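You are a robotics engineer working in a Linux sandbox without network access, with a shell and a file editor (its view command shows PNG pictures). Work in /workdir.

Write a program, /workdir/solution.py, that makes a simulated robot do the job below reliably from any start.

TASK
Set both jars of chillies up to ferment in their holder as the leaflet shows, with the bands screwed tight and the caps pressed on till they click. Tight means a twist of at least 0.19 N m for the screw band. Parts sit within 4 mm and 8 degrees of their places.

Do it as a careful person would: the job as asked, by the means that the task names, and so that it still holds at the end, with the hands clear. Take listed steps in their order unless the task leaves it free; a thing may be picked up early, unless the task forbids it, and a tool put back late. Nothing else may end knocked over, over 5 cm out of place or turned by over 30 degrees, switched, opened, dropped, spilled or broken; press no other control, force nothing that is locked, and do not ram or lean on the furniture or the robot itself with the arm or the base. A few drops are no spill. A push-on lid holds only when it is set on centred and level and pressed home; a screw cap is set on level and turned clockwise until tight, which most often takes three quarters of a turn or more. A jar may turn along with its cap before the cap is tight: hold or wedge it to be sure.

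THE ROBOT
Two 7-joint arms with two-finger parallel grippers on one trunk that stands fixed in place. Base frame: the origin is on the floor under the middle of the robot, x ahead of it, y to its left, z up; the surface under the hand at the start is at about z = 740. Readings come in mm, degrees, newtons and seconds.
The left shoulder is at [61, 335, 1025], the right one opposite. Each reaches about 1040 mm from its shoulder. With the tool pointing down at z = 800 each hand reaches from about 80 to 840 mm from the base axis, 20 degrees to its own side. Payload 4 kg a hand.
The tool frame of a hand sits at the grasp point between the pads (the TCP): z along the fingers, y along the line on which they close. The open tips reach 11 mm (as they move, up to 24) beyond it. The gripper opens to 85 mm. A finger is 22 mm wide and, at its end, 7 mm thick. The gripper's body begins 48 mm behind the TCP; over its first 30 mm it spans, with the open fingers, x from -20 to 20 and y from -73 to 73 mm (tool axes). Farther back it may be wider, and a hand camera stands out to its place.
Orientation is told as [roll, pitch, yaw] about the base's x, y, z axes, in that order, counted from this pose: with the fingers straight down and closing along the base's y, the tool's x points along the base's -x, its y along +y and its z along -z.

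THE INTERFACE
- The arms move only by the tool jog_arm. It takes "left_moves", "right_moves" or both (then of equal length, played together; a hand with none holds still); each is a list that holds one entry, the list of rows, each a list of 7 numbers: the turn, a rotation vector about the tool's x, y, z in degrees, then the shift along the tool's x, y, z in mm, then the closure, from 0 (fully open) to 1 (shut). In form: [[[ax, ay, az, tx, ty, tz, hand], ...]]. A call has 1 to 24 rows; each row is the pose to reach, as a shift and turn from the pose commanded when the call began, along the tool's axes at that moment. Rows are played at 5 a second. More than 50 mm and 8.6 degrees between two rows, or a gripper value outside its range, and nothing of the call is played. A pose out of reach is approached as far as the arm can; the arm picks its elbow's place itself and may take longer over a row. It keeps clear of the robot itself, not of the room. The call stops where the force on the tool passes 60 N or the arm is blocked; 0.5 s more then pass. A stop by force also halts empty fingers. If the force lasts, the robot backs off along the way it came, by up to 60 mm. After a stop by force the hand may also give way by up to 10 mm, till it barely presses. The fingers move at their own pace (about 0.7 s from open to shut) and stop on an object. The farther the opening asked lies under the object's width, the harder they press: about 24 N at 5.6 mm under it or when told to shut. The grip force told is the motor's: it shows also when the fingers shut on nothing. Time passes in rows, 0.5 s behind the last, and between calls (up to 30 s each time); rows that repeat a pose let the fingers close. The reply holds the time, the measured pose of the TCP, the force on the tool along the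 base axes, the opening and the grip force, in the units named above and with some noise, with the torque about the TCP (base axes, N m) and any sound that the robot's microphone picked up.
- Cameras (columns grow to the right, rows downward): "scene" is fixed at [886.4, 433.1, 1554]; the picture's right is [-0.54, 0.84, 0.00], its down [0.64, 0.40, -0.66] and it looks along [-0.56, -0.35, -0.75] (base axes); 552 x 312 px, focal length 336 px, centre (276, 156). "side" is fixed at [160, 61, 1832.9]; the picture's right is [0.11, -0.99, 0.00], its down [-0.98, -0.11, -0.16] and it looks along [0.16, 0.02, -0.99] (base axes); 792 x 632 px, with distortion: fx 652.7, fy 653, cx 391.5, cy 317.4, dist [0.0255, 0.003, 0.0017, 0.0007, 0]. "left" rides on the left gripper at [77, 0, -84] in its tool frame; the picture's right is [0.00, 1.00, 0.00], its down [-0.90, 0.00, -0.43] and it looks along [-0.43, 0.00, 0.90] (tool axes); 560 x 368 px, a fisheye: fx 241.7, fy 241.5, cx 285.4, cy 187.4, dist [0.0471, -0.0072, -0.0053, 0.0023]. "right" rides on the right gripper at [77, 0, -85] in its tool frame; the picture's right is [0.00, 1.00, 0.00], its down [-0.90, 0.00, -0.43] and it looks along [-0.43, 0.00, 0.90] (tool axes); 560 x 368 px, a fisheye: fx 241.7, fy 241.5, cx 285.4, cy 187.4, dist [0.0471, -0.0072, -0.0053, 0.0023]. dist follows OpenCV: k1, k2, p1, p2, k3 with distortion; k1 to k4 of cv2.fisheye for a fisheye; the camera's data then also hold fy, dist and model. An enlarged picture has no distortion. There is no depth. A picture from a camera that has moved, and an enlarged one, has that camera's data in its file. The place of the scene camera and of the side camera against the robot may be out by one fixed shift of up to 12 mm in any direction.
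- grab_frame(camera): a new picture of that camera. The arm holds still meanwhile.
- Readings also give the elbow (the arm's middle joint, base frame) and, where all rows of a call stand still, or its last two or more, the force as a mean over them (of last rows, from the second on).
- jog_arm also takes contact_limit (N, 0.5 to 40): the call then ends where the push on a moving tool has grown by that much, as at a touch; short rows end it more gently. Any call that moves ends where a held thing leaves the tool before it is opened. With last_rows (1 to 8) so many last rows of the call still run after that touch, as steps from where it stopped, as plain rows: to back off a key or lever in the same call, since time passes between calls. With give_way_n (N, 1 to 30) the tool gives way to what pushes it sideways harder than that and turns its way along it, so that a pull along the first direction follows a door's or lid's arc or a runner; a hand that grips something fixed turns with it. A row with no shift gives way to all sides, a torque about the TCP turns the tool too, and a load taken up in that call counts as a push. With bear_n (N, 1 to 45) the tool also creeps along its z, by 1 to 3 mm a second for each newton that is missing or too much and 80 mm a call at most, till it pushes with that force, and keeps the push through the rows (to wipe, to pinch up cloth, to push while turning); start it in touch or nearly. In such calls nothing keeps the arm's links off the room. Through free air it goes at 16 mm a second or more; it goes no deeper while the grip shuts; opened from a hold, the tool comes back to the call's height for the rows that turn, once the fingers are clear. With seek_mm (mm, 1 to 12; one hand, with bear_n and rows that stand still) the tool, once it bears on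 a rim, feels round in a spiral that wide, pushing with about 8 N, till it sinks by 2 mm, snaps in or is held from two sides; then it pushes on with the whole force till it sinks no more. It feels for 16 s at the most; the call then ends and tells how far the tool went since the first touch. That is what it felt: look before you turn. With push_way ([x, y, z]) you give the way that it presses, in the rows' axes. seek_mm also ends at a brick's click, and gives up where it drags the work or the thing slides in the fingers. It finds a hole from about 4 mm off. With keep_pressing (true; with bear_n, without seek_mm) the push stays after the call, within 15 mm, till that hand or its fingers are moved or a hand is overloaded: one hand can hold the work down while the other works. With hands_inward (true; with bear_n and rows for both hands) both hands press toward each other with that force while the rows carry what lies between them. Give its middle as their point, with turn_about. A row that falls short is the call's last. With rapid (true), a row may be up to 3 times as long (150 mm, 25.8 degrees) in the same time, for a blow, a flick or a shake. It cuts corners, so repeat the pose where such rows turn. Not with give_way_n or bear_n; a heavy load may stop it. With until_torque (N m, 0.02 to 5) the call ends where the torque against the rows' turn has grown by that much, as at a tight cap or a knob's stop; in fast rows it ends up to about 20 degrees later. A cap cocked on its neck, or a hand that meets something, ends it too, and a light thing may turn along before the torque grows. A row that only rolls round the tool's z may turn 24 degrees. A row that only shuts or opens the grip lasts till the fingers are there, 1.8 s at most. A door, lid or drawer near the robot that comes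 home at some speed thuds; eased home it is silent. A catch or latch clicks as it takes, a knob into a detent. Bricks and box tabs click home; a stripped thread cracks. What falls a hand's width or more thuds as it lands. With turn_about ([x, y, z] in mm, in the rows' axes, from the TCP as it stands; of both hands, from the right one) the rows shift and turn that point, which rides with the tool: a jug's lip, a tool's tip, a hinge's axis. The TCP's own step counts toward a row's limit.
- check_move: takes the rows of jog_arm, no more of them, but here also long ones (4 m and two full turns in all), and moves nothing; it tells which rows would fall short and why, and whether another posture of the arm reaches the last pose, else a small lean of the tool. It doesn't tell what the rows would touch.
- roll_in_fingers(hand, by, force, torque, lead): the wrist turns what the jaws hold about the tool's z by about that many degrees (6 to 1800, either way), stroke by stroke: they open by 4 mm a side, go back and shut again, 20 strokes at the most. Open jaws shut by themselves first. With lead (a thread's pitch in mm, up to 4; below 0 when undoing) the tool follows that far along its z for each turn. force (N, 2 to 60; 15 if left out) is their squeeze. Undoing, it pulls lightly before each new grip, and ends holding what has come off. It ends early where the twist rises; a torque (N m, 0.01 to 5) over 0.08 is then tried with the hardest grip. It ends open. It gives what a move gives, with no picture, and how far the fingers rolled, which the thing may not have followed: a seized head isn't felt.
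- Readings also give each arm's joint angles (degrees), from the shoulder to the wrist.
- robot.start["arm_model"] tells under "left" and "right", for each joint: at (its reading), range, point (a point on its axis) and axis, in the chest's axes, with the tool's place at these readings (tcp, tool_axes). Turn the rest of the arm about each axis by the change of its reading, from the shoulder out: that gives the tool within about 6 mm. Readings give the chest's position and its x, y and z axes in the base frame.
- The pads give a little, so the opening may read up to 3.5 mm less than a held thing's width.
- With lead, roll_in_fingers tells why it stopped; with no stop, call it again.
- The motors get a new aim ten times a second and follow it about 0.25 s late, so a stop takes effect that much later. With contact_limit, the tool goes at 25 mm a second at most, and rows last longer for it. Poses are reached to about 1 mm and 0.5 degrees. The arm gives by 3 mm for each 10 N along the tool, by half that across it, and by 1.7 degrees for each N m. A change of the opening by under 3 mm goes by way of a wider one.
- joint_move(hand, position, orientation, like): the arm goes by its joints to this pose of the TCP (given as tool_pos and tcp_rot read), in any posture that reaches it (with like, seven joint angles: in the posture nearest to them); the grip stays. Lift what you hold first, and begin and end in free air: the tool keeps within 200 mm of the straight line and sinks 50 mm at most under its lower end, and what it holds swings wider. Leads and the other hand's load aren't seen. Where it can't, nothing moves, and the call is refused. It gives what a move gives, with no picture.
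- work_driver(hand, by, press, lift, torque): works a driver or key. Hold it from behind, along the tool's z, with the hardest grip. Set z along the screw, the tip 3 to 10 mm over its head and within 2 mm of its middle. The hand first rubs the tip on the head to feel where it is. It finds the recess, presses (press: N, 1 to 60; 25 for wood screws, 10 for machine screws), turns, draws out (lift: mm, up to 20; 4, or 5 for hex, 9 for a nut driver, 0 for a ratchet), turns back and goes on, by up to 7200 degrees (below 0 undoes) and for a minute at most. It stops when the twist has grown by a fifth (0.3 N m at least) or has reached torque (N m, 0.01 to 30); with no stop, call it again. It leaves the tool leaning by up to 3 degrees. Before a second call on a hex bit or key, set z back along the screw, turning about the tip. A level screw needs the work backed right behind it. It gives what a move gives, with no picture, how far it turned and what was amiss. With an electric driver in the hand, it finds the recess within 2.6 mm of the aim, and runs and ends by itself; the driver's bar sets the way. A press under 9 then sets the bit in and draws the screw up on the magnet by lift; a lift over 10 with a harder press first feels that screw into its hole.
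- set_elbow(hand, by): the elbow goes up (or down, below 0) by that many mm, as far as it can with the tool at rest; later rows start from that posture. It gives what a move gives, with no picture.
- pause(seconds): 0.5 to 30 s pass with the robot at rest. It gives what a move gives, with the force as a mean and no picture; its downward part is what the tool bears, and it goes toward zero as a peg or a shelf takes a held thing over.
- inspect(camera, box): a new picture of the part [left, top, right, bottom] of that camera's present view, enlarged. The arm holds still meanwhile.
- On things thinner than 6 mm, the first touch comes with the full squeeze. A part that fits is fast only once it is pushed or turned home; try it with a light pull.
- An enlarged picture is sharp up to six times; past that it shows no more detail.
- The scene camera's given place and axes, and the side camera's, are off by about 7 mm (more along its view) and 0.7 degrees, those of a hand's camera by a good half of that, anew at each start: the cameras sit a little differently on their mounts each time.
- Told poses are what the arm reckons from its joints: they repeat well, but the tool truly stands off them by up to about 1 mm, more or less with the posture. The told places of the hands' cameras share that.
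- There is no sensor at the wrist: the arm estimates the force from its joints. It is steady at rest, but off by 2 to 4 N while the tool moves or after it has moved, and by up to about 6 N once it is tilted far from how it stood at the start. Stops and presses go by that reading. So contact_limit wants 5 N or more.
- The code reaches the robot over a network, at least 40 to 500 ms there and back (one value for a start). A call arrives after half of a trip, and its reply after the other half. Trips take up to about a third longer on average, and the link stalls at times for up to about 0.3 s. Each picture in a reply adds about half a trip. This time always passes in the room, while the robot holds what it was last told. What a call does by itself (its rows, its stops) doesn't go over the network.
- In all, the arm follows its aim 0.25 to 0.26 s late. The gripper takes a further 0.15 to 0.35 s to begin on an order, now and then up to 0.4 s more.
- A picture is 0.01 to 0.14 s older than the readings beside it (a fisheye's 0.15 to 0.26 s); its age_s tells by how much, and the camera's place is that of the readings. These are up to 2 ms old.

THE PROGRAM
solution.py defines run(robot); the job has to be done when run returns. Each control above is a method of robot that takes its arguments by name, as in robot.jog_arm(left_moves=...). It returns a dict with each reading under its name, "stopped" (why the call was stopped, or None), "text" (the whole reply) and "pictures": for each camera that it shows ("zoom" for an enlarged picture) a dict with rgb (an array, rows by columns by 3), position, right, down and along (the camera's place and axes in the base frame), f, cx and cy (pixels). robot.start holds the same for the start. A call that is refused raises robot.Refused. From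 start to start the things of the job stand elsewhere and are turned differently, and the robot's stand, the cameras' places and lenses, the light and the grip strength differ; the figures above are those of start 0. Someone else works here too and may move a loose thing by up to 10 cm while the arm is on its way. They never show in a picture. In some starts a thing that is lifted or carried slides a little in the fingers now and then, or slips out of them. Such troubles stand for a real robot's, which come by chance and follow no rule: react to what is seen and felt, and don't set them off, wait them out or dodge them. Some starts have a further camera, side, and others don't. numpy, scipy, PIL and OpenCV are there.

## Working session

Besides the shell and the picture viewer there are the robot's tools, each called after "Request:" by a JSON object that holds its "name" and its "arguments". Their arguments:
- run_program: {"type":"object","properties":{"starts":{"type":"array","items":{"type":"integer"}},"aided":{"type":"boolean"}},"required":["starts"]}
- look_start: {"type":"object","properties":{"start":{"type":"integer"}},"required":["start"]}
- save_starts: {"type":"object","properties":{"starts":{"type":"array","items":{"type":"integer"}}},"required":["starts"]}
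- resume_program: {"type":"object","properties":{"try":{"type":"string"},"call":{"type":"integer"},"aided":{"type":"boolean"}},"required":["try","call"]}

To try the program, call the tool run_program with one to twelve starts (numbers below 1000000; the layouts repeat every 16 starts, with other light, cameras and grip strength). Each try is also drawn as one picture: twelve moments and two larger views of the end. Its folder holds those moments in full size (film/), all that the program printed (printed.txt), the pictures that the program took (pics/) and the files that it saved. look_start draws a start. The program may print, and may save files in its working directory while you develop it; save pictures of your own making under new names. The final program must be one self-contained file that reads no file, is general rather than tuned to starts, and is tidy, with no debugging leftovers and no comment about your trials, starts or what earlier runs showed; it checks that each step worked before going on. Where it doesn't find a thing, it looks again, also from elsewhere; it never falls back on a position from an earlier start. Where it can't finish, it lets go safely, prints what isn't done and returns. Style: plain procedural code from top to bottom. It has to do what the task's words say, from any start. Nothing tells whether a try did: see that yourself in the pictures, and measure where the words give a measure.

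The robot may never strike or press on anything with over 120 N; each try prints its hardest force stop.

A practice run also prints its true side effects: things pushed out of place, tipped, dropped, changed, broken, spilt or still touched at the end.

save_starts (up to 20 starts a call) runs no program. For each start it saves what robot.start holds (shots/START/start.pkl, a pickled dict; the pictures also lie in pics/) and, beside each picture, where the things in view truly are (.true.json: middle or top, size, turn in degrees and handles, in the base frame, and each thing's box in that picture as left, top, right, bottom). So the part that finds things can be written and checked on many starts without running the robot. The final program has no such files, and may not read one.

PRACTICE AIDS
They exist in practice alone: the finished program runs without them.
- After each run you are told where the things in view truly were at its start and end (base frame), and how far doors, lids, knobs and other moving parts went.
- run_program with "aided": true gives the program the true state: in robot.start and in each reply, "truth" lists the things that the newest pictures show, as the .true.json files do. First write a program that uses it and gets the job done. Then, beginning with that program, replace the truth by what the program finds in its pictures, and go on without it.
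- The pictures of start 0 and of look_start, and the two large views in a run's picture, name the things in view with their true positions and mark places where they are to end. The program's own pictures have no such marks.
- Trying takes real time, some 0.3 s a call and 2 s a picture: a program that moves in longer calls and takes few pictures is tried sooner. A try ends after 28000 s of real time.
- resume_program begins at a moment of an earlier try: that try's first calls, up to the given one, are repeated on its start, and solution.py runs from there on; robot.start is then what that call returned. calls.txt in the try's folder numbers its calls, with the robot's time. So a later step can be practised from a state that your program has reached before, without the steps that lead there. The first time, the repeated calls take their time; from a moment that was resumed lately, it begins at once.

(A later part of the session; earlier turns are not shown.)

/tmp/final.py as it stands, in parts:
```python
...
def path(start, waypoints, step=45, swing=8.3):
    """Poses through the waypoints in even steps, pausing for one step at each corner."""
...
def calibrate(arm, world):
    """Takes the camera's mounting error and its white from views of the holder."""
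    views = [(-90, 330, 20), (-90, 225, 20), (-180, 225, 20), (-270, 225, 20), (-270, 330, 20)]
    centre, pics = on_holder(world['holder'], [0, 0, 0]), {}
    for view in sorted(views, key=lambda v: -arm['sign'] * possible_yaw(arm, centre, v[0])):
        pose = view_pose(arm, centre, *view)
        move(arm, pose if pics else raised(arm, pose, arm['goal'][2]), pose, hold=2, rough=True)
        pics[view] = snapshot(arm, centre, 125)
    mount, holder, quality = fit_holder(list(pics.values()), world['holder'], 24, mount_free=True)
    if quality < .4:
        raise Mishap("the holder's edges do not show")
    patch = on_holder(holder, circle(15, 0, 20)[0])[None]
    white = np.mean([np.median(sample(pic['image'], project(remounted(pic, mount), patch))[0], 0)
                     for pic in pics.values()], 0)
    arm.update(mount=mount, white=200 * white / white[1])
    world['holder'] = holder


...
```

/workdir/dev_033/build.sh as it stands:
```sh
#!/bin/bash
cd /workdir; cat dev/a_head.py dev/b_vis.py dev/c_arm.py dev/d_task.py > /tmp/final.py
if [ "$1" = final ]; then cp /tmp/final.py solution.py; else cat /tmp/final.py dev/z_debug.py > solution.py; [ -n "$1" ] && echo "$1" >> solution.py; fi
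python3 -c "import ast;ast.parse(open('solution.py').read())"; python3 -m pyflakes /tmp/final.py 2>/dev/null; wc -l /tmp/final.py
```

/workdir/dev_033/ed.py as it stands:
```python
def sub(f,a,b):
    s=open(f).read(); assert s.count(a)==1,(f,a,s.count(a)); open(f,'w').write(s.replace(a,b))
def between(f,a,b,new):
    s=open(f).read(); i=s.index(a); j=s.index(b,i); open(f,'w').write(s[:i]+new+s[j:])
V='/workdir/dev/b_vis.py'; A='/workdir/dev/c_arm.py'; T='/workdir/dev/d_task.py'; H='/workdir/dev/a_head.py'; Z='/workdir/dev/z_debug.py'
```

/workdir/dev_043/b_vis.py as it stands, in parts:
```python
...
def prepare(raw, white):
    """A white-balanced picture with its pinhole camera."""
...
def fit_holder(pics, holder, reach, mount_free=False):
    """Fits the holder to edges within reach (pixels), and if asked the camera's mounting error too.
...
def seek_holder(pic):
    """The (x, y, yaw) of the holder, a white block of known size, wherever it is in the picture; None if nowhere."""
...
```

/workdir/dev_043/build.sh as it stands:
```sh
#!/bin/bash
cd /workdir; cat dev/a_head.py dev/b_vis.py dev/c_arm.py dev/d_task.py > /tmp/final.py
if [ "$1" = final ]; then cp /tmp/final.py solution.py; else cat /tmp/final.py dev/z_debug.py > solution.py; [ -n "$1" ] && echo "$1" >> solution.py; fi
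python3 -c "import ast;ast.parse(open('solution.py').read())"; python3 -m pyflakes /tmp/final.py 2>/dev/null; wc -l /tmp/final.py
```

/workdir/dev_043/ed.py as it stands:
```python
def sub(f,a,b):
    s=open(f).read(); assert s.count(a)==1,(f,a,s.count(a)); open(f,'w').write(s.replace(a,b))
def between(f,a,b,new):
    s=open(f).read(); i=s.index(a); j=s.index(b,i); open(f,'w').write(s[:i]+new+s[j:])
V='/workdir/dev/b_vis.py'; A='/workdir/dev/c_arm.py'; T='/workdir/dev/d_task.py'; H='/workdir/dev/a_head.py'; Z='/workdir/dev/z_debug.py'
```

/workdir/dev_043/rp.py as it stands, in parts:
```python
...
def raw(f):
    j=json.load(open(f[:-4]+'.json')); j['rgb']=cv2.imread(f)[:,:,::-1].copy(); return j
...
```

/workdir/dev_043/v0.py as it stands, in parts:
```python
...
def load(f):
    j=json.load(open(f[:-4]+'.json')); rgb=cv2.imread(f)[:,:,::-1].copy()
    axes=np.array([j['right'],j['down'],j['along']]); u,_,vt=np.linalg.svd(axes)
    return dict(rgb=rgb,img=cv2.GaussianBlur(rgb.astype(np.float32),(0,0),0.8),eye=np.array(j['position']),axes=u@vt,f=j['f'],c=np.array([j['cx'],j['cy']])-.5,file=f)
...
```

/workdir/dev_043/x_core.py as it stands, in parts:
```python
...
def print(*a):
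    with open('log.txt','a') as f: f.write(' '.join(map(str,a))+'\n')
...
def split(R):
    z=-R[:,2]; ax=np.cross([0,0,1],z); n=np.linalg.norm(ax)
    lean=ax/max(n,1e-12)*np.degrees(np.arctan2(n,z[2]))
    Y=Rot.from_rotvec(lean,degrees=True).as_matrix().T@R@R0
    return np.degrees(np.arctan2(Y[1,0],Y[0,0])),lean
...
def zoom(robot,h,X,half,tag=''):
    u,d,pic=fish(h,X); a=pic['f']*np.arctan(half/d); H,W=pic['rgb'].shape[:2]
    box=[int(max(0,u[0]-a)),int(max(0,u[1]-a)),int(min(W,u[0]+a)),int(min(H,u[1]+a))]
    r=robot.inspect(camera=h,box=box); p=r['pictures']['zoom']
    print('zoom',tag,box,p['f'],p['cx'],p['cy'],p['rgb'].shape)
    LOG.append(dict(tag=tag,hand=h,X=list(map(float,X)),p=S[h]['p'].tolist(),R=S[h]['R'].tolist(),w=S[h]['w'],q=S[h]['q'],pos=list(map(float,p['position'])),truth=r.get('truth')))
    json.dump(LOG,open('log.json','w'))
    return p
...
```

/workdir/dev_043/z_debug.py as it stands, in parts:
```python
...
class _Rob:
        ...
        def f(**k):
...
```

View /tmp/m.png

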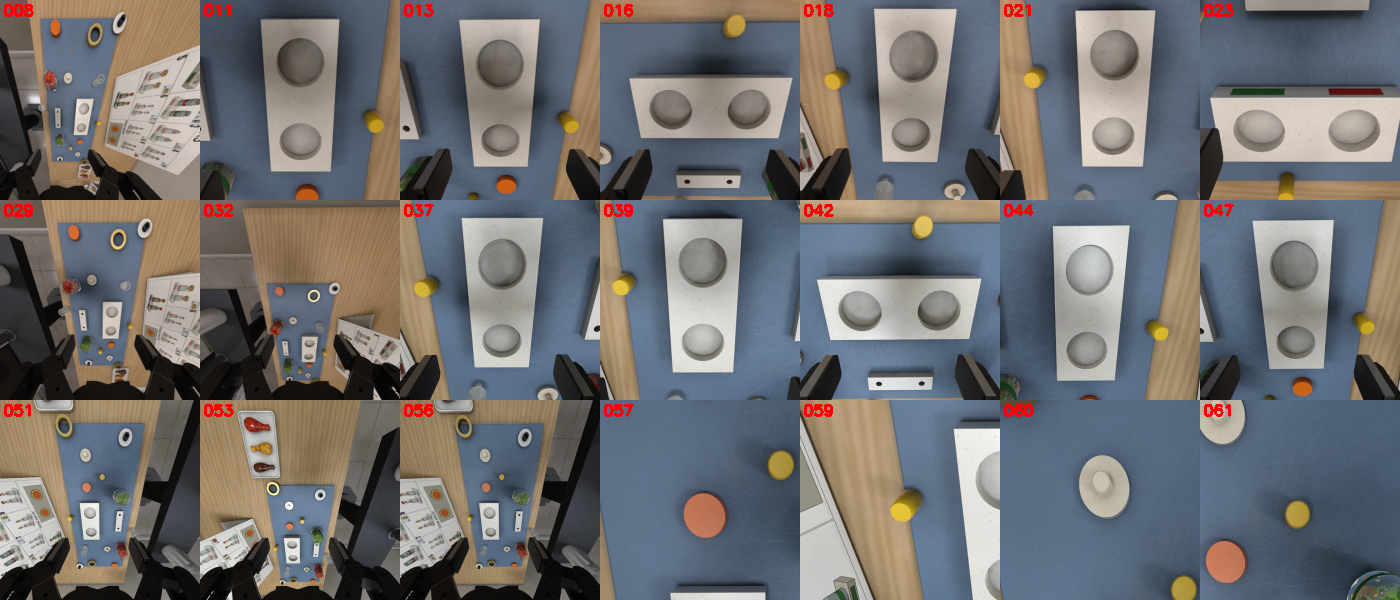

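```bash
cd /workdir && cat > /tmp/t5.py <<'E'
exec(open('/workdir/dev/rp.py').read())
W=np.full(3,200.)
def run_(r):
    D='/workdir/runs/%s/pics/'%r
    F={int(os.path.basename(f).split('_')[0]):f for f in glob.glob(D+'*zoom.png')}; N=sorted(F)
    h0=seek_holder(prepare(raw(F[N[0]]),W))
    if h0 is None: return print(r,'none')
    pics=[prepare(raw(F[n]),W) for n in N[1:6]]
    t=time.process_time(); m,h,q=fit_holder(pics,h0,24,mount_free=True); print(r,h0,m,h,round(q,2),round(time.process_time()-t,1))
    m,h,q=fit_holder(pics,h,24,mount_free=True); print('   again',m,h,round(q,2))
    if '222' in r:
        for d in ((0,-6,0),(0,6,0),(6,0,0),(-6,0,0),(0,0,2),(0,-12,0),(0,12,0)):
            m,h,q=fit_holder(pics,h0+d,24,mount_free=True); print('   ',d,m,h,round(q,2))
        print([(n,np.round(json.load(open(F[n][:-4]+'.json'))['position']).astype(int).tolist()) for n in N if 95<n<220])
run_(sys.argv[1])
E
for r in 222 221 223 224; do timeout 80 python3 /tmp/t5.py 047_start$r > /tmp/o$r.txt 2>&1 & done; wait; cat /tmp/o22[1-4].txt; sed -n 1,17p dev/b_vis.py; sed -n '/^def find_edges/,/^def in_sight/p' dev/b_vis.py
```

```text
047_start221 [518.31 154.41  -0.04] [ 0.42 -3.13 -4.23  0.1  -0.26 -0.03] [520.86 158.89   0.02] 1.0 0.5
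   again [ 0.42 -3.13 -4.23  0.1  -0.26 -0.03] [520.86 158.89   0.02] 1.0
047_start222 [578.13 115.19   0.18] [0.13 1.25 1.32 0.25 0.3  0.03] [574.97 111.35   0.16] 0.62 1.3
   again [-5.18  1.    1.33  0.29  0.37  0.06] [569.28 111.33   0.15] 1.0
    (0, -6, 0) [-5.18  1.01  1.33  0.29  0.37  0.06] [569.28 111.33   0.15] 1.0
    (0, 6, 0) [ 1.93 -1.53 -0.51  0.14  0.24  0.02] [577.09 115.12   0.17] 0.54
    (6, 0, 0) [1.9  1.16 1.31 0.26 0.27 0.03] [576.88 111.34   0.17] 0.62
    (-6, 0, 0) [-5.18  1.01  1.33  0.29  0.37  0.06] [569.28 111.33   0.15] 1.0
    (0, 0, 2) [-0.58  1.02  1.32  0.29  0.33  0.04] [574.09 111.35   0.13] 0.62
    (0, -12, 0) [-5.18  1.    1.33  0.29  0.37  0.06] [569.28 111.33   0.15] 1.0
    (0, 12, 0) [ 3.08 -6.17 -3.11  0.01  0.22  0.02] [578.37 121.12   0.16] 0.55
[(96, [519, 304, 1164]), (97, [519, 304, 1164]), (98, [519, 304, 1164]), (100, [519, 304, 1164]), (101, [519, 304, 1164]), (103, [518, 505, 1164]), (104, [518, 505, 1164]), (105, [518, 505, 1164]), (109, [430, 55, 998]), (110, [430, 55, 998]), (114, [519, 305, 1164]), (115, [519, 305, 1164]), (119, [480, 137, 998]), (120, [480, 137, 998]), (123, [479, 136, 966]), (130, [556, 62, 968]), (131, [556, 62, 968]), (135, [556, 57, 967]), (136, [556, 57, 967]), (144, [630, 52, 1015]), (147, [475, 283, 997]), (148, [475, 283, 997]), (152, [469, 277, 964]), (159, [556, 166, 967]), (160, [556, 166, 967]), (168, [630, 161, 1014]), (171, [557, 308, 942]), (172, [557, 308, 942]), (175, [551, 302, 897]), (181, [607, 162, 1025]), (182, [607, 162, 1024]), (190, [638, 162, 1030]), (195, [577, -253, 944]), (196, [577, -253, 944]), (200, [576, -254, 898]), (205, [608, 50, 1025]), (206, [608, 50, 1026]), (208, [608, 54, 1025]), (210, [608, 54, 1025]), (217, [639, 55, 1030])]
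047_start223 [571.74 109.49   0.41] [-1.21 -1.86 -1.21 -0.04 -0.04 -0.02] [570.97 111.05   0.42] 1.0 0.8
   again [-1.21 -1.86 -1.21 -0.04 -0.04 -0.02] [570.97 111.05   0.42] 1.0
047_start224 [467.16  59.87   0.13] [ 1.7   0.98 -4.43 -0.17 -0.16 -0.04] [470.49  61.52   0.19] 1.0 0.6
   again [ 1.7   0.98 -4.43 -0.17 -0.16 -0.04] [470.49  61.52   0.19] 1.0
# ---------------------------------------------------------------- pictures

def remounted(pic, mount):
    """The picture with its camera shifted and turned by the mounting error."""
    return {**pic, 'eye': pic['eye'] + mount[:3] @ pic['axes'], 'axes': turn(mount[3:6]) @ pic['axes']}


def prepare(raw, white):
    """A white-balanced picture with its pinhole camera."""
    u, _, vt = np.linalg.svd(np.array([raw['right'], raw['down'], raw['along']]))
    image = cv2.GaussianBlur((raw['rgb'] / white).astype(np.float32), (0, 0), .8)
    smooth = cv2.GaussianBlur(image, (0, 0), .8) + .03
    tones = np.log(smooth[..., 0] / smooth[..., 1]), np.log(smooth[..., 2] / smooth[..., 1]), smooth.max(2) - .03
    return dict(image=image, tones=tones, eye=np.array(raw['position'], float), axes=u @ vt, f=raw['f'],
                centre=np.array([raw['cx'], raw['cy']]) - .5, clear=np.ones(image.shape[:2], np.float32), layers={})


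def find_edges(pic, points, tangents, image, sense, reach):
    """The best edge within reach (pixels) of each outline point: place, normal and weight."""
    uv, along, normal = across(pic, points, tangents)
    step = .5 if reach < 6 else 1.0
    s = np.arange(-reach - 1, reach + 1.01, step)
    line = uv[:, None] + s[:, None] * normal[:, None]
    profile = sum(sample(image, line + a * along[:, None], cv2.BORDER_REPLICATE) for a in (-1.5, 0, 1.5)) / 3
    g = 100 * contrast(profile[:, 2:] - profile[:, :-2], sense) / step
    s = s[1:-1]
    peak = g * (g >= np.roll(g, 1, 1)) * (g >= np.roll(g, -1, 1))
    k = 1 + np.argmax((np.sqrt(peak) * np.exp(-.7 * (s / reach) ** 2))[:, 1:-1], axis=1)
    i = np.arange(len(k))
    before, crest, after = g[i, k - 1], g[i, k], g[i, k + 1]
    shift = s[k] + step * np.clip(.5 * (before - after) / np.minimum(before - 2 * crest + after, -1e-6), -1, 1)
    weight = np.clip((peak[i, k] - 1) / 4, 0, 1) * unmasked(pic, points)
    return uv + shift[:, None] * normal, normal, weight


# ---------------------------------------------------------------- fitting the parts

def in_sight(shape, points, eye):
```

```bash
cd /workdir && python3 - <<'E'
exec(open('/workdir/dev/ed.py').read())
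sub(T,'''    mount, holder, quality = fit_holder(list(pics.values()), world['holder'], 24, mount_free=True)
''','''    fits = [fit_holder(list(pics.values()), world['holder'] + [x, y, 0], 24, mount_free=True)
            for x in (0, -7, 7) for y in (0, -7, 7)]
    mount, holder, quality = max(fits, key=lambda found: found[2])
''')
E
cat > /tmp/t6.py <<'E'
exec(open('/workdir/dev/rp.py').read())
W=np.full(3,200.); D='/workdir/runs/%s/pics/'%sys.argv[1]
F={int(os.path.basename(f).split('_')[0]):f for f in glob.glob(D+'*zoom.png')}; N=sorted(F)
h0=seek_holder(prepare(raw(F[N[0]]),W)); pics=[prepare(raw(F[n]),W) for n in N[1:6]]; t=time.process_time()
fits=[fit_holder(pics,h0+[x,y,0],24,mount_free=True) for x in (0,-7,7) for y in (0,-7,7)]
print(sys.argv[1],type(h0).__name__,max(fits,key=lambda f:f[2]),[round(float(f[2]),2) for f in fits],round(time.process_time()-t,1))
E
for r in 222 225 226 227; do timeout 50 python3 /tmp/t6.py 047_start$r 2>&1 & done; wait; dev/build.sh final; cmp solution.py /tmp/final.py && echo clean; awk 'length>120' solution.py
```

```text
047_start225 ndarray (array([-2.21, -0.68,  0.27, -0.07, -0.03,  0.01]), array([519.76,  10.89,   0.06]), np.float64(0.9972222222222222)) [1.0, 1.0, 1.0, 1.0, 1.0, 1.0, 1.0, 1.0, 1.0] 6.6
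047_start227 ndarray (array([ 3.97, -0.15,  4.05,  0.02, -0.09, -0.02]), array([519.89, 161.51,   0.29]), np.float64(0.9944444444444445)) [0.99, 0.99, 0.99, 0.66, 0.66, 0.61, 0.99, 0.99, 0.99] 8.3
047_start226 ndarray (array([ 0.18,  4.67, -0.3 ,  0.33,  0.44,  0.07]), array([520.65,  60.81,   0.37]), np.float64(0.9990740740740741)) [1.0, 1.0, 0.58, 1.0, 1.0, 0.58, 1.0, 1.0, 0.49] 9.1
047_start222 ndarray (array([-5.18,  1.01,  1.33,  0.29,  0.37,  0.06]), array([569.28, 111.33,   0.15]), np.float64(0.9972222222222222)) [0.62, 1.0, 0.55, 1.0, 1.0, 1.0, 0.62, 0.62, 0.55] 9.9
1648 /tmp/final.py
clean
```

Request:
{"name": "run_program", "arguments": {"starts": [232,233,234,235,236,237,238]}}

```text
start 232: the program ran to its end; ended at 707 s after 468 calls; force stops 0; side effects: none; picture: runs/048_start232/film.png
truly, at the start (base frame, mm): red chilli jar middle [405.0, 380.0, 800.0], turned -125.0 degrees; pickling weight middle [303.0, 355.0, 763.0], turned 158.0 degrees; grommet lid middle [413.0, 262.0, 762.0], turned 146.0 degrees; airlock cup middle [317.0, -235.0, 783.0], turned -154.0 degrees; airlock bell middle [346.0, 184.0, 768.0], turned -143.0 degrees; green chilli jar middle [328.0, -328.0, 800.0], turned -108.0 degrees; pickling weight middle [563.0, -337.0, 763.0], turned 79.0 degrees; grommet lid middle [466.0, -160.0, 762.0], turned 100.0 degrees; airlock cup middle [268.0, 265.0, 783.0], turned 164.0 degrees; airlock bell middle [564.0, 81.0, 768.0], turned -65.0 degrees; screw band middle [552.0, 209.0, 758.0], turned -11.0 degrees; airlock cap middle [375.0, 59.0, 756.0], turned 148.0 degrees; screw band middle [389.0, -186.0, 758.0], turned 170.0 degrees; airlock cap middle [256.0, -119.0, 755.0], turned 62.0 degrees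; leaflet middle [722.0, 105.0, 873.0], turned -85.0 degrees; jar holder middle [470.0, 10.0, 765.0], turned -90.0 degrees
truly, at the end (base frame, mm): red chilli jar middle [470.0, 65.0, 812.0], turned -40.0 degrees; pickling weight middle [469.0, 65.0, 845.0], turned 153.0 degrees; grommet lid middle [470.0, 65.0, 868.0], turned 143.0 degrees; airlock cup middle [470.0, -46.0, 898.0], turned 161.0 degrees; airlock bell middle [469.0, 65.0, 910.0], turned -149.0 degrees; green chilli jar middle [469.0, -46.0, 812.0], turned -121.0 degrees; pickling weight middle [471.0, -45.0, 845.0], turned 65.0 degrees; grommet lid middle [470.0, -45.0, 868.0], turned 85.0 degrees; airlock cup middle [469.0, 65.0, 898.0], turned 179.0 degrees; airlock bell middle [470.0, -45.0, 910.0], turned 58.0 degrees; screw band middle [470.0, 65.0, 860.0], turned -89.0 degrees; airlock cap middle [469.0, 65.0, 928.0], turned -166.0 degrees; screw band middle [469.0, -46.0, 860.0], turned -59.0 degrees; airlock cap middle [470.0, -46.0, 928.0], turned 27.0 degrees; yellow drumette middle [570.0, -499.0, 759.0], turned -2.0 degrees; brown drumette middle [570.0, -438.0, 758.0], turned -176.0 degrees
Both jars are set up.

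start 233: the program ran to its end; ended at 768 s after 434 calls; force stops 0; side effects: none; picture: runs/048_start233/film.png
truly, at the start (base frame, mm): red chilli jar middle [367.0, 346.0, 800.0], turned 167.0 degrees; pickling weight middle [574.0, 382.0, 763.0], turned 82.0 degrees; grommet lid middle [288.0, 190.0, 754.0], turned 174.0 degrees; airlock cup middle [420.0, -203.0, 783.0], turned -31.0 degrees; airlock bell middle [292.0, -30.0, 758.0], turned -30.0 degrees; green chilli jar middle [558.0, -100.0, 800.0], turned -25.0 degrees; pickling weight middle [332.0, -183.0, 763.0], turned -58.0 degrees; grommet lid middle [424.0, 69.0, 762.0], turned 178.0 degrees; airlock cup middle [320.0, 261.0, 783.0], turned 19.0 degrees; airlock bell middle [281.0, 132.0, 758.0], turned -88.0 degrees; screw band middle [501.0, 388.0, 758.0], turned 94.0 degrees; airlock cap middle [462.0, 265.0, 756.0], turned -115.0 degrees; screw band middle [570.0, -230.0, 758.0], turned -53.0 degrees; airlock cap middle [347.0, -67.0, 756.0], turned 41.0 degrees; jar holder middle [520.0, 60.0, 765.0], turned -90.0 degrees; blue prep board middle [470.0, 60.0, 753.0], turned -90.0 degrees
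truly, at the end (base frame, mm): red chilli jar middle [520.0, 115.0, 812.0], turned 73.0 degrees; pickling weight middle [520.0, 115.0, 845.0], turned 76.0 degrees; grommet lid middle [520.0, 115.0, 868.0], turned -177.0 degrees; airlock cup middle [519.0, 5.0, 898.0], turned -75.0 degrees; airlock bell middle [520.0, 5.0, 910.0], turned -32.0 degrees; green chilli jar middle [519.0, 5.0, 812.0], turned 57.0 degrees; pickling weight middle [520.0, 5.0, 845.0], turned -64.0 degrees; grommet lid middle [519.0, 4.0, 868.0], turned 97.0 degrees; airlock cup middle [520.0, 115.0, 898.0], turned 34.0 degrees; airlock bell middle [521.0, 116.0, 910.0], turned -87.0 degrees; screw band middle [520.0, 115.0, 860.0], turned -123.0 degrees; airlock cap middle [520.0, 115.0, 928.0], turned -110.0 degrees; screw band middle [519.0, 5.0, 860.0], turned 89.0 degrees; airlock cap middle [519.0, 5.0, 928.0], turned 41.0 degrees; yellow drumette middle [620.0, -449.0, 759.0], turned -2.0 degrees; red drumette middle [620.0, -512.0, 758.0], turned 176.0 degrees
Both jars are set up.

start 234: the program ran to its end; ended at 871 s after 471 calls; force stops 0; side effects: none; picture: runs/048_start234/film.png
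truly, at the start (base frame, mm): red chilli jar middle [580.0, 232.0, 800.0], turned -23.0 degrees; pickling weight middle [663.0, 298.0, 753.0], turned 152.0 degrees; grommet lid middle [419.0, 376.0, 762.0], turned 166.0 degrees; airlock cup middle [303.0, -220.0, 773.0], turned 73.0 degrees; airlock bell middle [490.0, 415.0, 750.0], turned -178.0 degrees; green chilli jar middle [474.0, -368.0, 800.0], turned -18.0 degrees; pickling weight middle [610.0, 62.0, 763.0], turned -42.0 degrees; grommet lid middle [412.0, 26.0, 762.0], turned -95.0 degrees; airlock cup middle [281.0, -143.0, 773.0], turned -180.0 degrees; airlock bell middle [438.0, -211.0, 768.0], turned -171.0 degrees; screw band middle [474.0, 238.0, 758.0], turned -132.0 degrees; airlock cap middle [333.0, 345.0, 756.0], turned 103.0 degrees; screw band middle [381.0, -306.0, 758.0], turned -140.0 degrees; airlock cap middle [299.0, -85.0, 753.0], turned 115.0 degrees; jar holder middle [520.0, 10.0, 765.0], turned -90.0 degrees; blue prep board middle [470.0, 10.0, 753.0], turned -90.0 degrees
truly, at the end (base frame, mm): red chilli jar middle [520.0, 66.0, 812.0], turned 62.0 degrees; pickling weight middle [519.0, 66.0, 845.0], turned 145.0 degrees; grommet lid middle [519.0, 66.0, 868.0], turned 161.0 degrees; airlock cup middle [519.0, -45.0, 898.0], turned 28.0 degrees; airlock bell middle [520.0, 66.0, 910.0], turned 49.0 degrees; green chilli jar middle [519.0, -45.0, 812.0], turned -115.0 degrees; pickling weight middle [520.0, -45.0, 845.0], turned -48.0 degrees; grommet lid middle [519.0, -45.0, 868.0], turned -136.0 degrees; airlock cup middle [519.0, 66.0, 898.0], turned -165.0 degrees; airlock bell middle [519.0, -45.0, 910.0], turned -168.0 degrees; screw band middle [520.0,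 66.0, 860.0], turned 9.0 degrees; airlock cap middle [519.0, 66.0, 928.0], turned 103.0 degrees; screw band middle [519.0, -45.0, 860.0], turned 0.0 degrees; airlock cap middle [519.0, -45.0, 928.0], turned 116.0 degrees; yellow drumette middle [620.0, -499.0, 759.0], turned -2.0 degrees; brown drumette middle [620.0, -438.0, 758.0], turned -176.0 degrees
green jar: the lid has been moved
green jar: the lid is not where it was
Both jars are set up.

start 235: the program ran to its end; ended at 792 s after 471 calls; force stops 0; side effects: none; picture: runs/048_start235/film.png
truly, at the start (base frame, mm): red chilli jar middle [641.0, 248.0, 800.0], turned -136.0 degrees; pickling weight middle [714.0, 334.0, 753.0], turned -62.0 degrees; grommet lid middle [398.0, 368.0, 762.0], turned -63.0 degrees; airlock cup middle [380.0, 113.0, 783.0], turned 47.0 degrees; airlock bell middle [598.0, 424.0, 768.0], turned 156.0 degrees; green chilli jar middle [594.0, -100.0, 800.0], turned 61.0 degrees; pickling weight middle [595.0, -182.0, 763.0], turned -15.0 degrees; grommet lid middle [466.0, 145.0, 762.0], turned -166.0 degrees; airlock cup middle [393.0, 222.0, 783.0], turned -123.0 degrees; airlock bell middle [337.0, -26.0, 750.0], turned 92.0 degrees; screw band middle [540.0, 270.0, 758.0], turned -170.0 degrees; airlock cap middle [528.0, 398.0, 756.0], turned -128.0 degrees; screw band middle [505.0, -280.0, 758.0], turned -69.0 degrees; airlock cap middle [512.0, -205.0, 756.0], turned 7.0 degrees; jar holder middle [570.0, 60.0, 765.0], turned -90.0 degrees; blue prep board middle [520.0, 60.0, 753.0], turned -90.0 degrees
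truly, at the end (base frame, mm): red chilli jar middle [570.0, 115.0, 812.0], turned 125.0 degrees; pickling weight middle [570.0, 114.0, 845.0], turned -148.0 degrees; grommet lid middle [570.0, 115.0, 868.0], turned -77.0 degrees; airlock cup middle [569.0, 5.0, 898.0], turned 2.0 degrees; airlock bell middle [570.0, 115.0, 910.0], turned 155.0 degrees; green chilli jar middle [569.0, 5.0, 812.0], turned 142.0 degrees; pickling weight middle [570.0, 4.0, 845.0], turned -21.0 degrees; grommet lid middle [570.0, 5.0, 868.0], turned 156.0 degrees; airlock cup middle [570.0, 115.0, 898.0], turned -102.0 degrees; airlock bell middle [570.0, 6.0, 910.0], turned -82.0 degrees; screw band middle [570.0, 115.0, 860.0], turned -31.0 degrees; airlock cap middle [570.0, 115.0, 928.0], turned -129.0 degrees; screw band middle [569.0, 5.0, 860.0], turned 119.0 degrees; airlock cap middle [569.0, 5.0, 928.0], turned 10.0 degrees; yellow drumette middle [670.0, -449.0, 759.0], turned -2.0 degrees; red drumette middle [670.0, -512.0, 758.0], turned 176.0 degrees
Both jars are set up.

start 236: the program ran to its end; ended at 794 s after 461 calls; force stops 0; side effects: none; picture: runs/048_start236/film.png
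truly, at the start (base frame, mm): red chilli jar middle [595.0, 183.0, 800.0], turned 75.0 degrees; pickling weight middle [571.0, 398.0, 761.0], turned -56.0 degrees; grommet lid middle [431.0, 257.0, 762.0], turned -68.0 degrees; airlock cup middle [372.0, 111.0, 783.0], turned 64.0 degrees; airlock bell middle [364.0, 329.0, 768.0], turned -70.0 degrees; green chilli jar middle [532.0, -163.0, 800.0], turned -136.0 degrees; pickling weight middle [662.0, -352.0, 763.0], turned 61.0 degrees; grommet lid middle [344.0, -134.0, 757.0], turned -135.0 degrees; airlock cup middle [486.0, 15.0, 766.0], turned -95.0 degrees; airlock bell middle [494.0, -341.0, 768.0], turned -169.0 degrees; screw band middle [511.0, 219.0, 758.0], turned 105.0 degrees; airlock cap middle [653.0, 372.0, 756.0], turned 152.0 degrees; screw band middle [563.0, -354.0, 758.0], turned 72.0 degrees; airlock cap middle [374.0, -246.0, 756.0], turned 150.0 degrees; jar holder middle [570.0, 10.0, 765.0], turned -90.0 degrees; blue prep board middle [520.0, 10.0, 753.0], turned -90.0 degrees
truly, at the end (base frame, mm): red chilli jar middle [570.0, 65.0, 812.0], turned 159.0 degrees; pickling weight middle [570.0, 65.0, 845.0], turned -123.0 degrees; grommet lid middle [570.0, 65.0, 868.0], turned 30.0 degrees; airlock cup middle [570.0, 64.0, 898.0], turned 80.0 degrees; airlock bell middle [570.0, 64.0, 910.0], turned -72.0 degrees; green chilli jar middle [569.0, -45.0, 812.0], turned -61.0 degrees; pickling weight middle [570.0, -45.0, 845.0], turned 44.0 degrees; grommet lid middle [569.0, -45.0, 868.0], turned -151.0 degrees; airlock cup middle [569.0, -45.0, 898.0], turned -43.0 degrees; airlock bell middle [569.0, -45.0, 910.0], turned 83.0 degrees; screw band middle [570.0, 65.0,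 860.0], turned -113.0 degrees; airlock cap middle [570.0, 64.0, 928.0], turned 152.0 degrees; screw band middle [569.0, -45.0, 860.0], turned -154.0 degrees; airlock cap middle [569.0, -45.0, 928.0], turned 150.0 degrees; yellow drumette middle [670.0, -499.0, 759.0], turned -2.0 degrees; brown drumette middle [670.0, -438.0, 758.0], turned -176.0 degrees
Both jars are set up.

start 237: the program ran to its end; ended at 699 s after 474 calls; force stops 0; side effects: none; picture: runs/048_start237/film.png
truly, at the start (base frame, mm): red chilli jar middle [532.0, 532.0, 800.0], turned -148.0 degrees; pickling weight middle [615.0, 308.0, 763.0], turned -173.0 degrees; grommet lid middle [650.0, 433.0, 757.0], turned 61.0 degrees; airlock cup middle [400.0, 141.0, 783.0], turned 31.0 degrees; airlock bell middle [608.0, 181.0, 768.0], turned 173.0 degrees; green chilli jar middle [367.0, -175.0, 800.0], turned 74.0 degrees; pickling weight middle [663.0, -100.0, 753.0], turned 77.0 degrees; grommet lid middle [440.0, -10.0, 762.0], turned 95.0 degrees; airlock cup middle [360.0, -54.0, 783.0], turned 131.0 degrees; airlock bell middle [533.0, -193.0, 768.0], turned -118.0 degrees; screw band middle [398.0, 446.0, 758.0], turned 116.0 degrees; airlock cap middle [312.0, 302.0, 756.0], turned -78.0 degrees; screw band middle [296.0, 130.0, 755.0], turned -159.0 degrees; airlock cap middle [319.0, 48.0, 756.0], turned -153.0 degrees; jar holder middle [520.0, 160.0, 765.0], turned -90.0 degrees; blue prep board middle [470.0, 160.0, 753.0], turned -90.0 degrees
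truly, at the end (base frame, mm): red chilli jar middle [520.0, 215.0, 812.0], turned -152.0 degrees; pickling weight middle [520.0, 216.0, 845.0], turned 31.0 degrees; grommet lid middle [519.0, 215.0, 868.0], turned -92.0 degrees; airlock cup middle [519.0, 215.0, 898.0], turned 75.0 degrees; airlock bell middle [520.0, 214.0, 910.0], turned -21.0 degrees; green chilli jar middle [520.0, 105.0, 812.0], turned 158.0 degrees; pickling weight middle [519.0, 105.0, 845.0], turned 161.0 degrees; grommet lid middle [519.0, 104.0, 868.0], turned 88.0 degrees; airlock cup middle [519.0, 104.0, 898.0], turned 146.0 degrees; airlock bell middle [519.0, 104.0, 910.0], turned -122.0 degrees; screw band middle [520.0, 215.0, 860.0], turned -101.0 degrees; airlock cap middle [519.0, 215.0, 928.0], turned -78.0 degrees; screw band middle [520.0, 105.0, 860.0], turned -13.0 degrees; airlock cap middle [519.0, 104.0, 928.0], turned -154.0 degrees; red drumette middle [620.0, -412.0, 758.0], turned 176.0 degrees; yellow drumette middle [620.0, -349.0, 759.0], turned -2.0 degrees
Both jars are set up.

start 238: the program ran to its end; ended at 740 s after 439 calls; force stops 0; side effects: none; picture: runs/048_start238/film.png
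truly, at the start (base frame, mm): red chilli jar middle [394.0, 282.0, 800.0], turned 159.0 degrees; pickling weight middle [476.0, 306.0, 763.0], turned -106.0 degrees; grommet lid middle [671.0, 470.0, 762.0], turned 174.0 degrees; airlock cup middle [337.0, 172.0, 773.0], turned -156.0 degrees; airlock bell middle [672.0, 83.0, 768.0], turned -10.0 degrees; green chilli jar middle [430.0, -23.0, 800.0], turned 0.0 degrees; pickling weight middle [576.0, -177.0, 763.0], turned -15.0 degrees; grommet lid middle [427.0, -228.0, 762.0], turned 62.0 degrees; airlock cup middle [615.0, 285.0, 783.0], turned -15.0 degrees; airlock bell middle [511.0, -101.0, 768.0], turned 131.0 degrees; screw band middle [579.0, 438.0, 758.0], turned 40.0 degrees; airlock cap middle [419.0, 459.0, 756.0], turned 31.0 degrees; screw band middle [642.0, -256.0, 758.0], turned 151.0 degrees; airlock cap middle [580.0, -61.0, 756.0], turned -34.0 degrees; jar holder middle [570.0, 110.0, 765.0], turned -90.0 degrees; blue prep board middle [520.0, 110.0, 753.0], turned -90.0 degrees
truly, at the end (base frame, mm): red chilli jar middle [569.0, 165.0, 812.0], turned 156.0 degrees; pickling weight middle [569.0, 166.0, 845.0], turned -107.0 degrees; grommet lid middle [569.0, 165.0, 868.0], turned 170.0 degrees; airlock cup middle [569.0, 55.0, 898.0], turned -156.0 degrees; airlock bell middle [568.0, 165.0, 910.0], turned 31.0 degrees; green chilli jar middle [570.0, 54.0, 812.0], turned -95.0 degrees; pickling weight middle [569.0, 54.0, 845.0], turned 72.0 degrees; grommet lid middle [570.0, 55.0, 868.0], turned 60.0 degrees; airlock cup middle [568.0, 165.0, 898.0], turned -15.0 degrees; airlock bell middle [569.0, 54.0, 910.0], turned 128.0 degrees; screw band middle [569.0, 165.0,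 860.0], turned -176.0 degrees; airlock cap middle [568.0, 165.0, 928.0], turned 31.0 degrees; screw band middle [570.0, 54.0, 860.0], turned -67.0 degrees; airlock cap middle [569.0, 55.0, 928.0], turned -35.0 degrees; yellow drumette middle [670.0, -399.0, 759.0], turned -2.0 degrees; red drumette middle [670.0, -462.0, 758.0], turned 176.0 degrees
Both jars are set up.
```

```bash
cd /workdir && cmp solution.py runs/048_start238/solution.py && echo "same as last run"; python3 -m py_compile solution.py && echo compiles; grep -n -i -E "open\(|pickle|truth|debug|imwrite|trial|TODO" solution.py; grep -n "^import\|^from" solution.py
```

```text
same as last run
compiles
6:import cv2
7:import numpy as np
8:from scipy.optimize import least_squares
9:from scipy.spatial import cKDTree
10:from scipy.spatial.transform import Rotation
```

View /workdir/runs/048_start238/film.png

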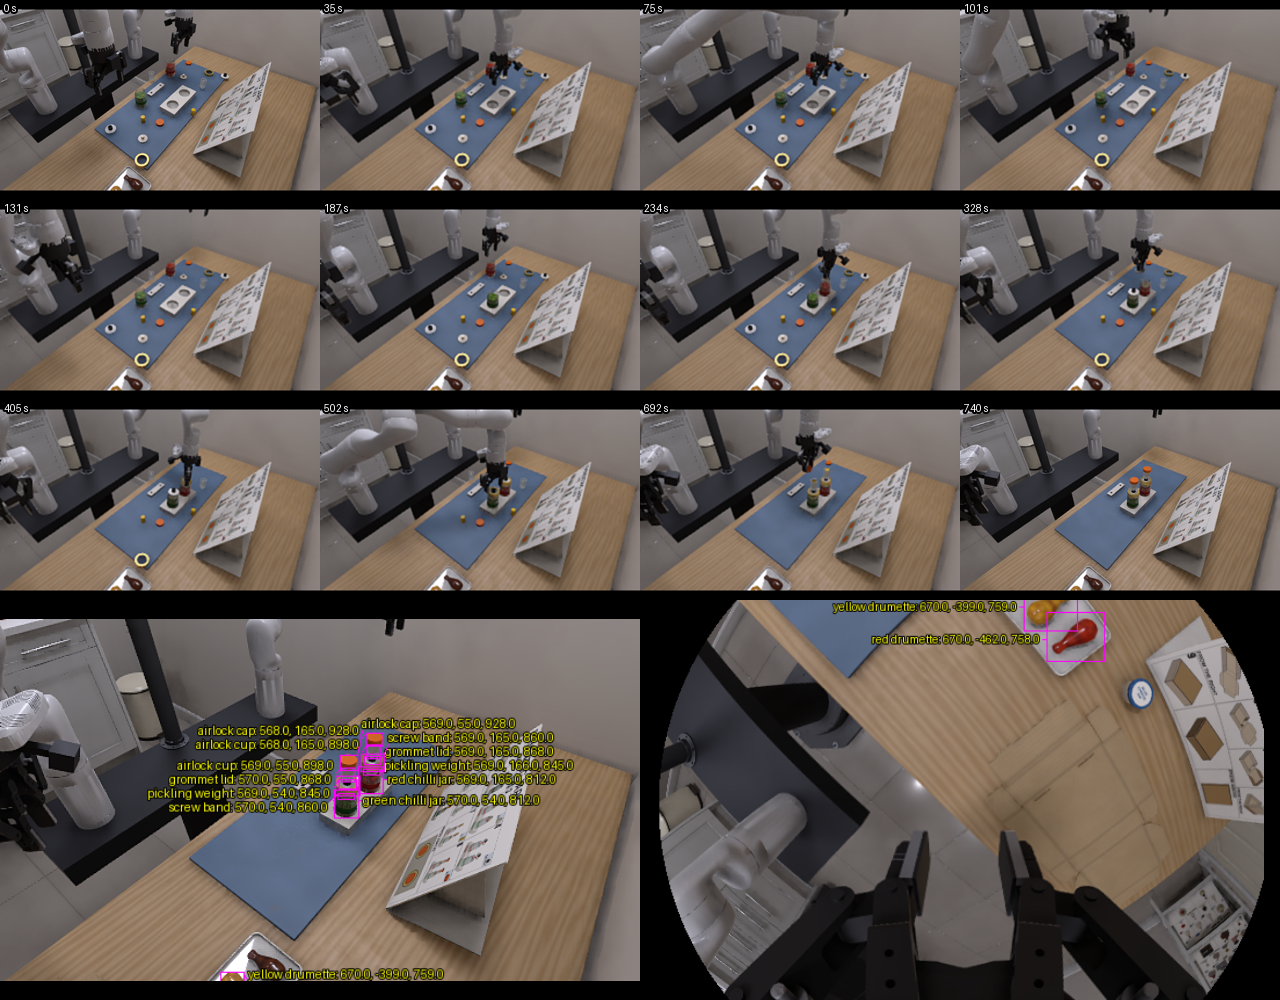

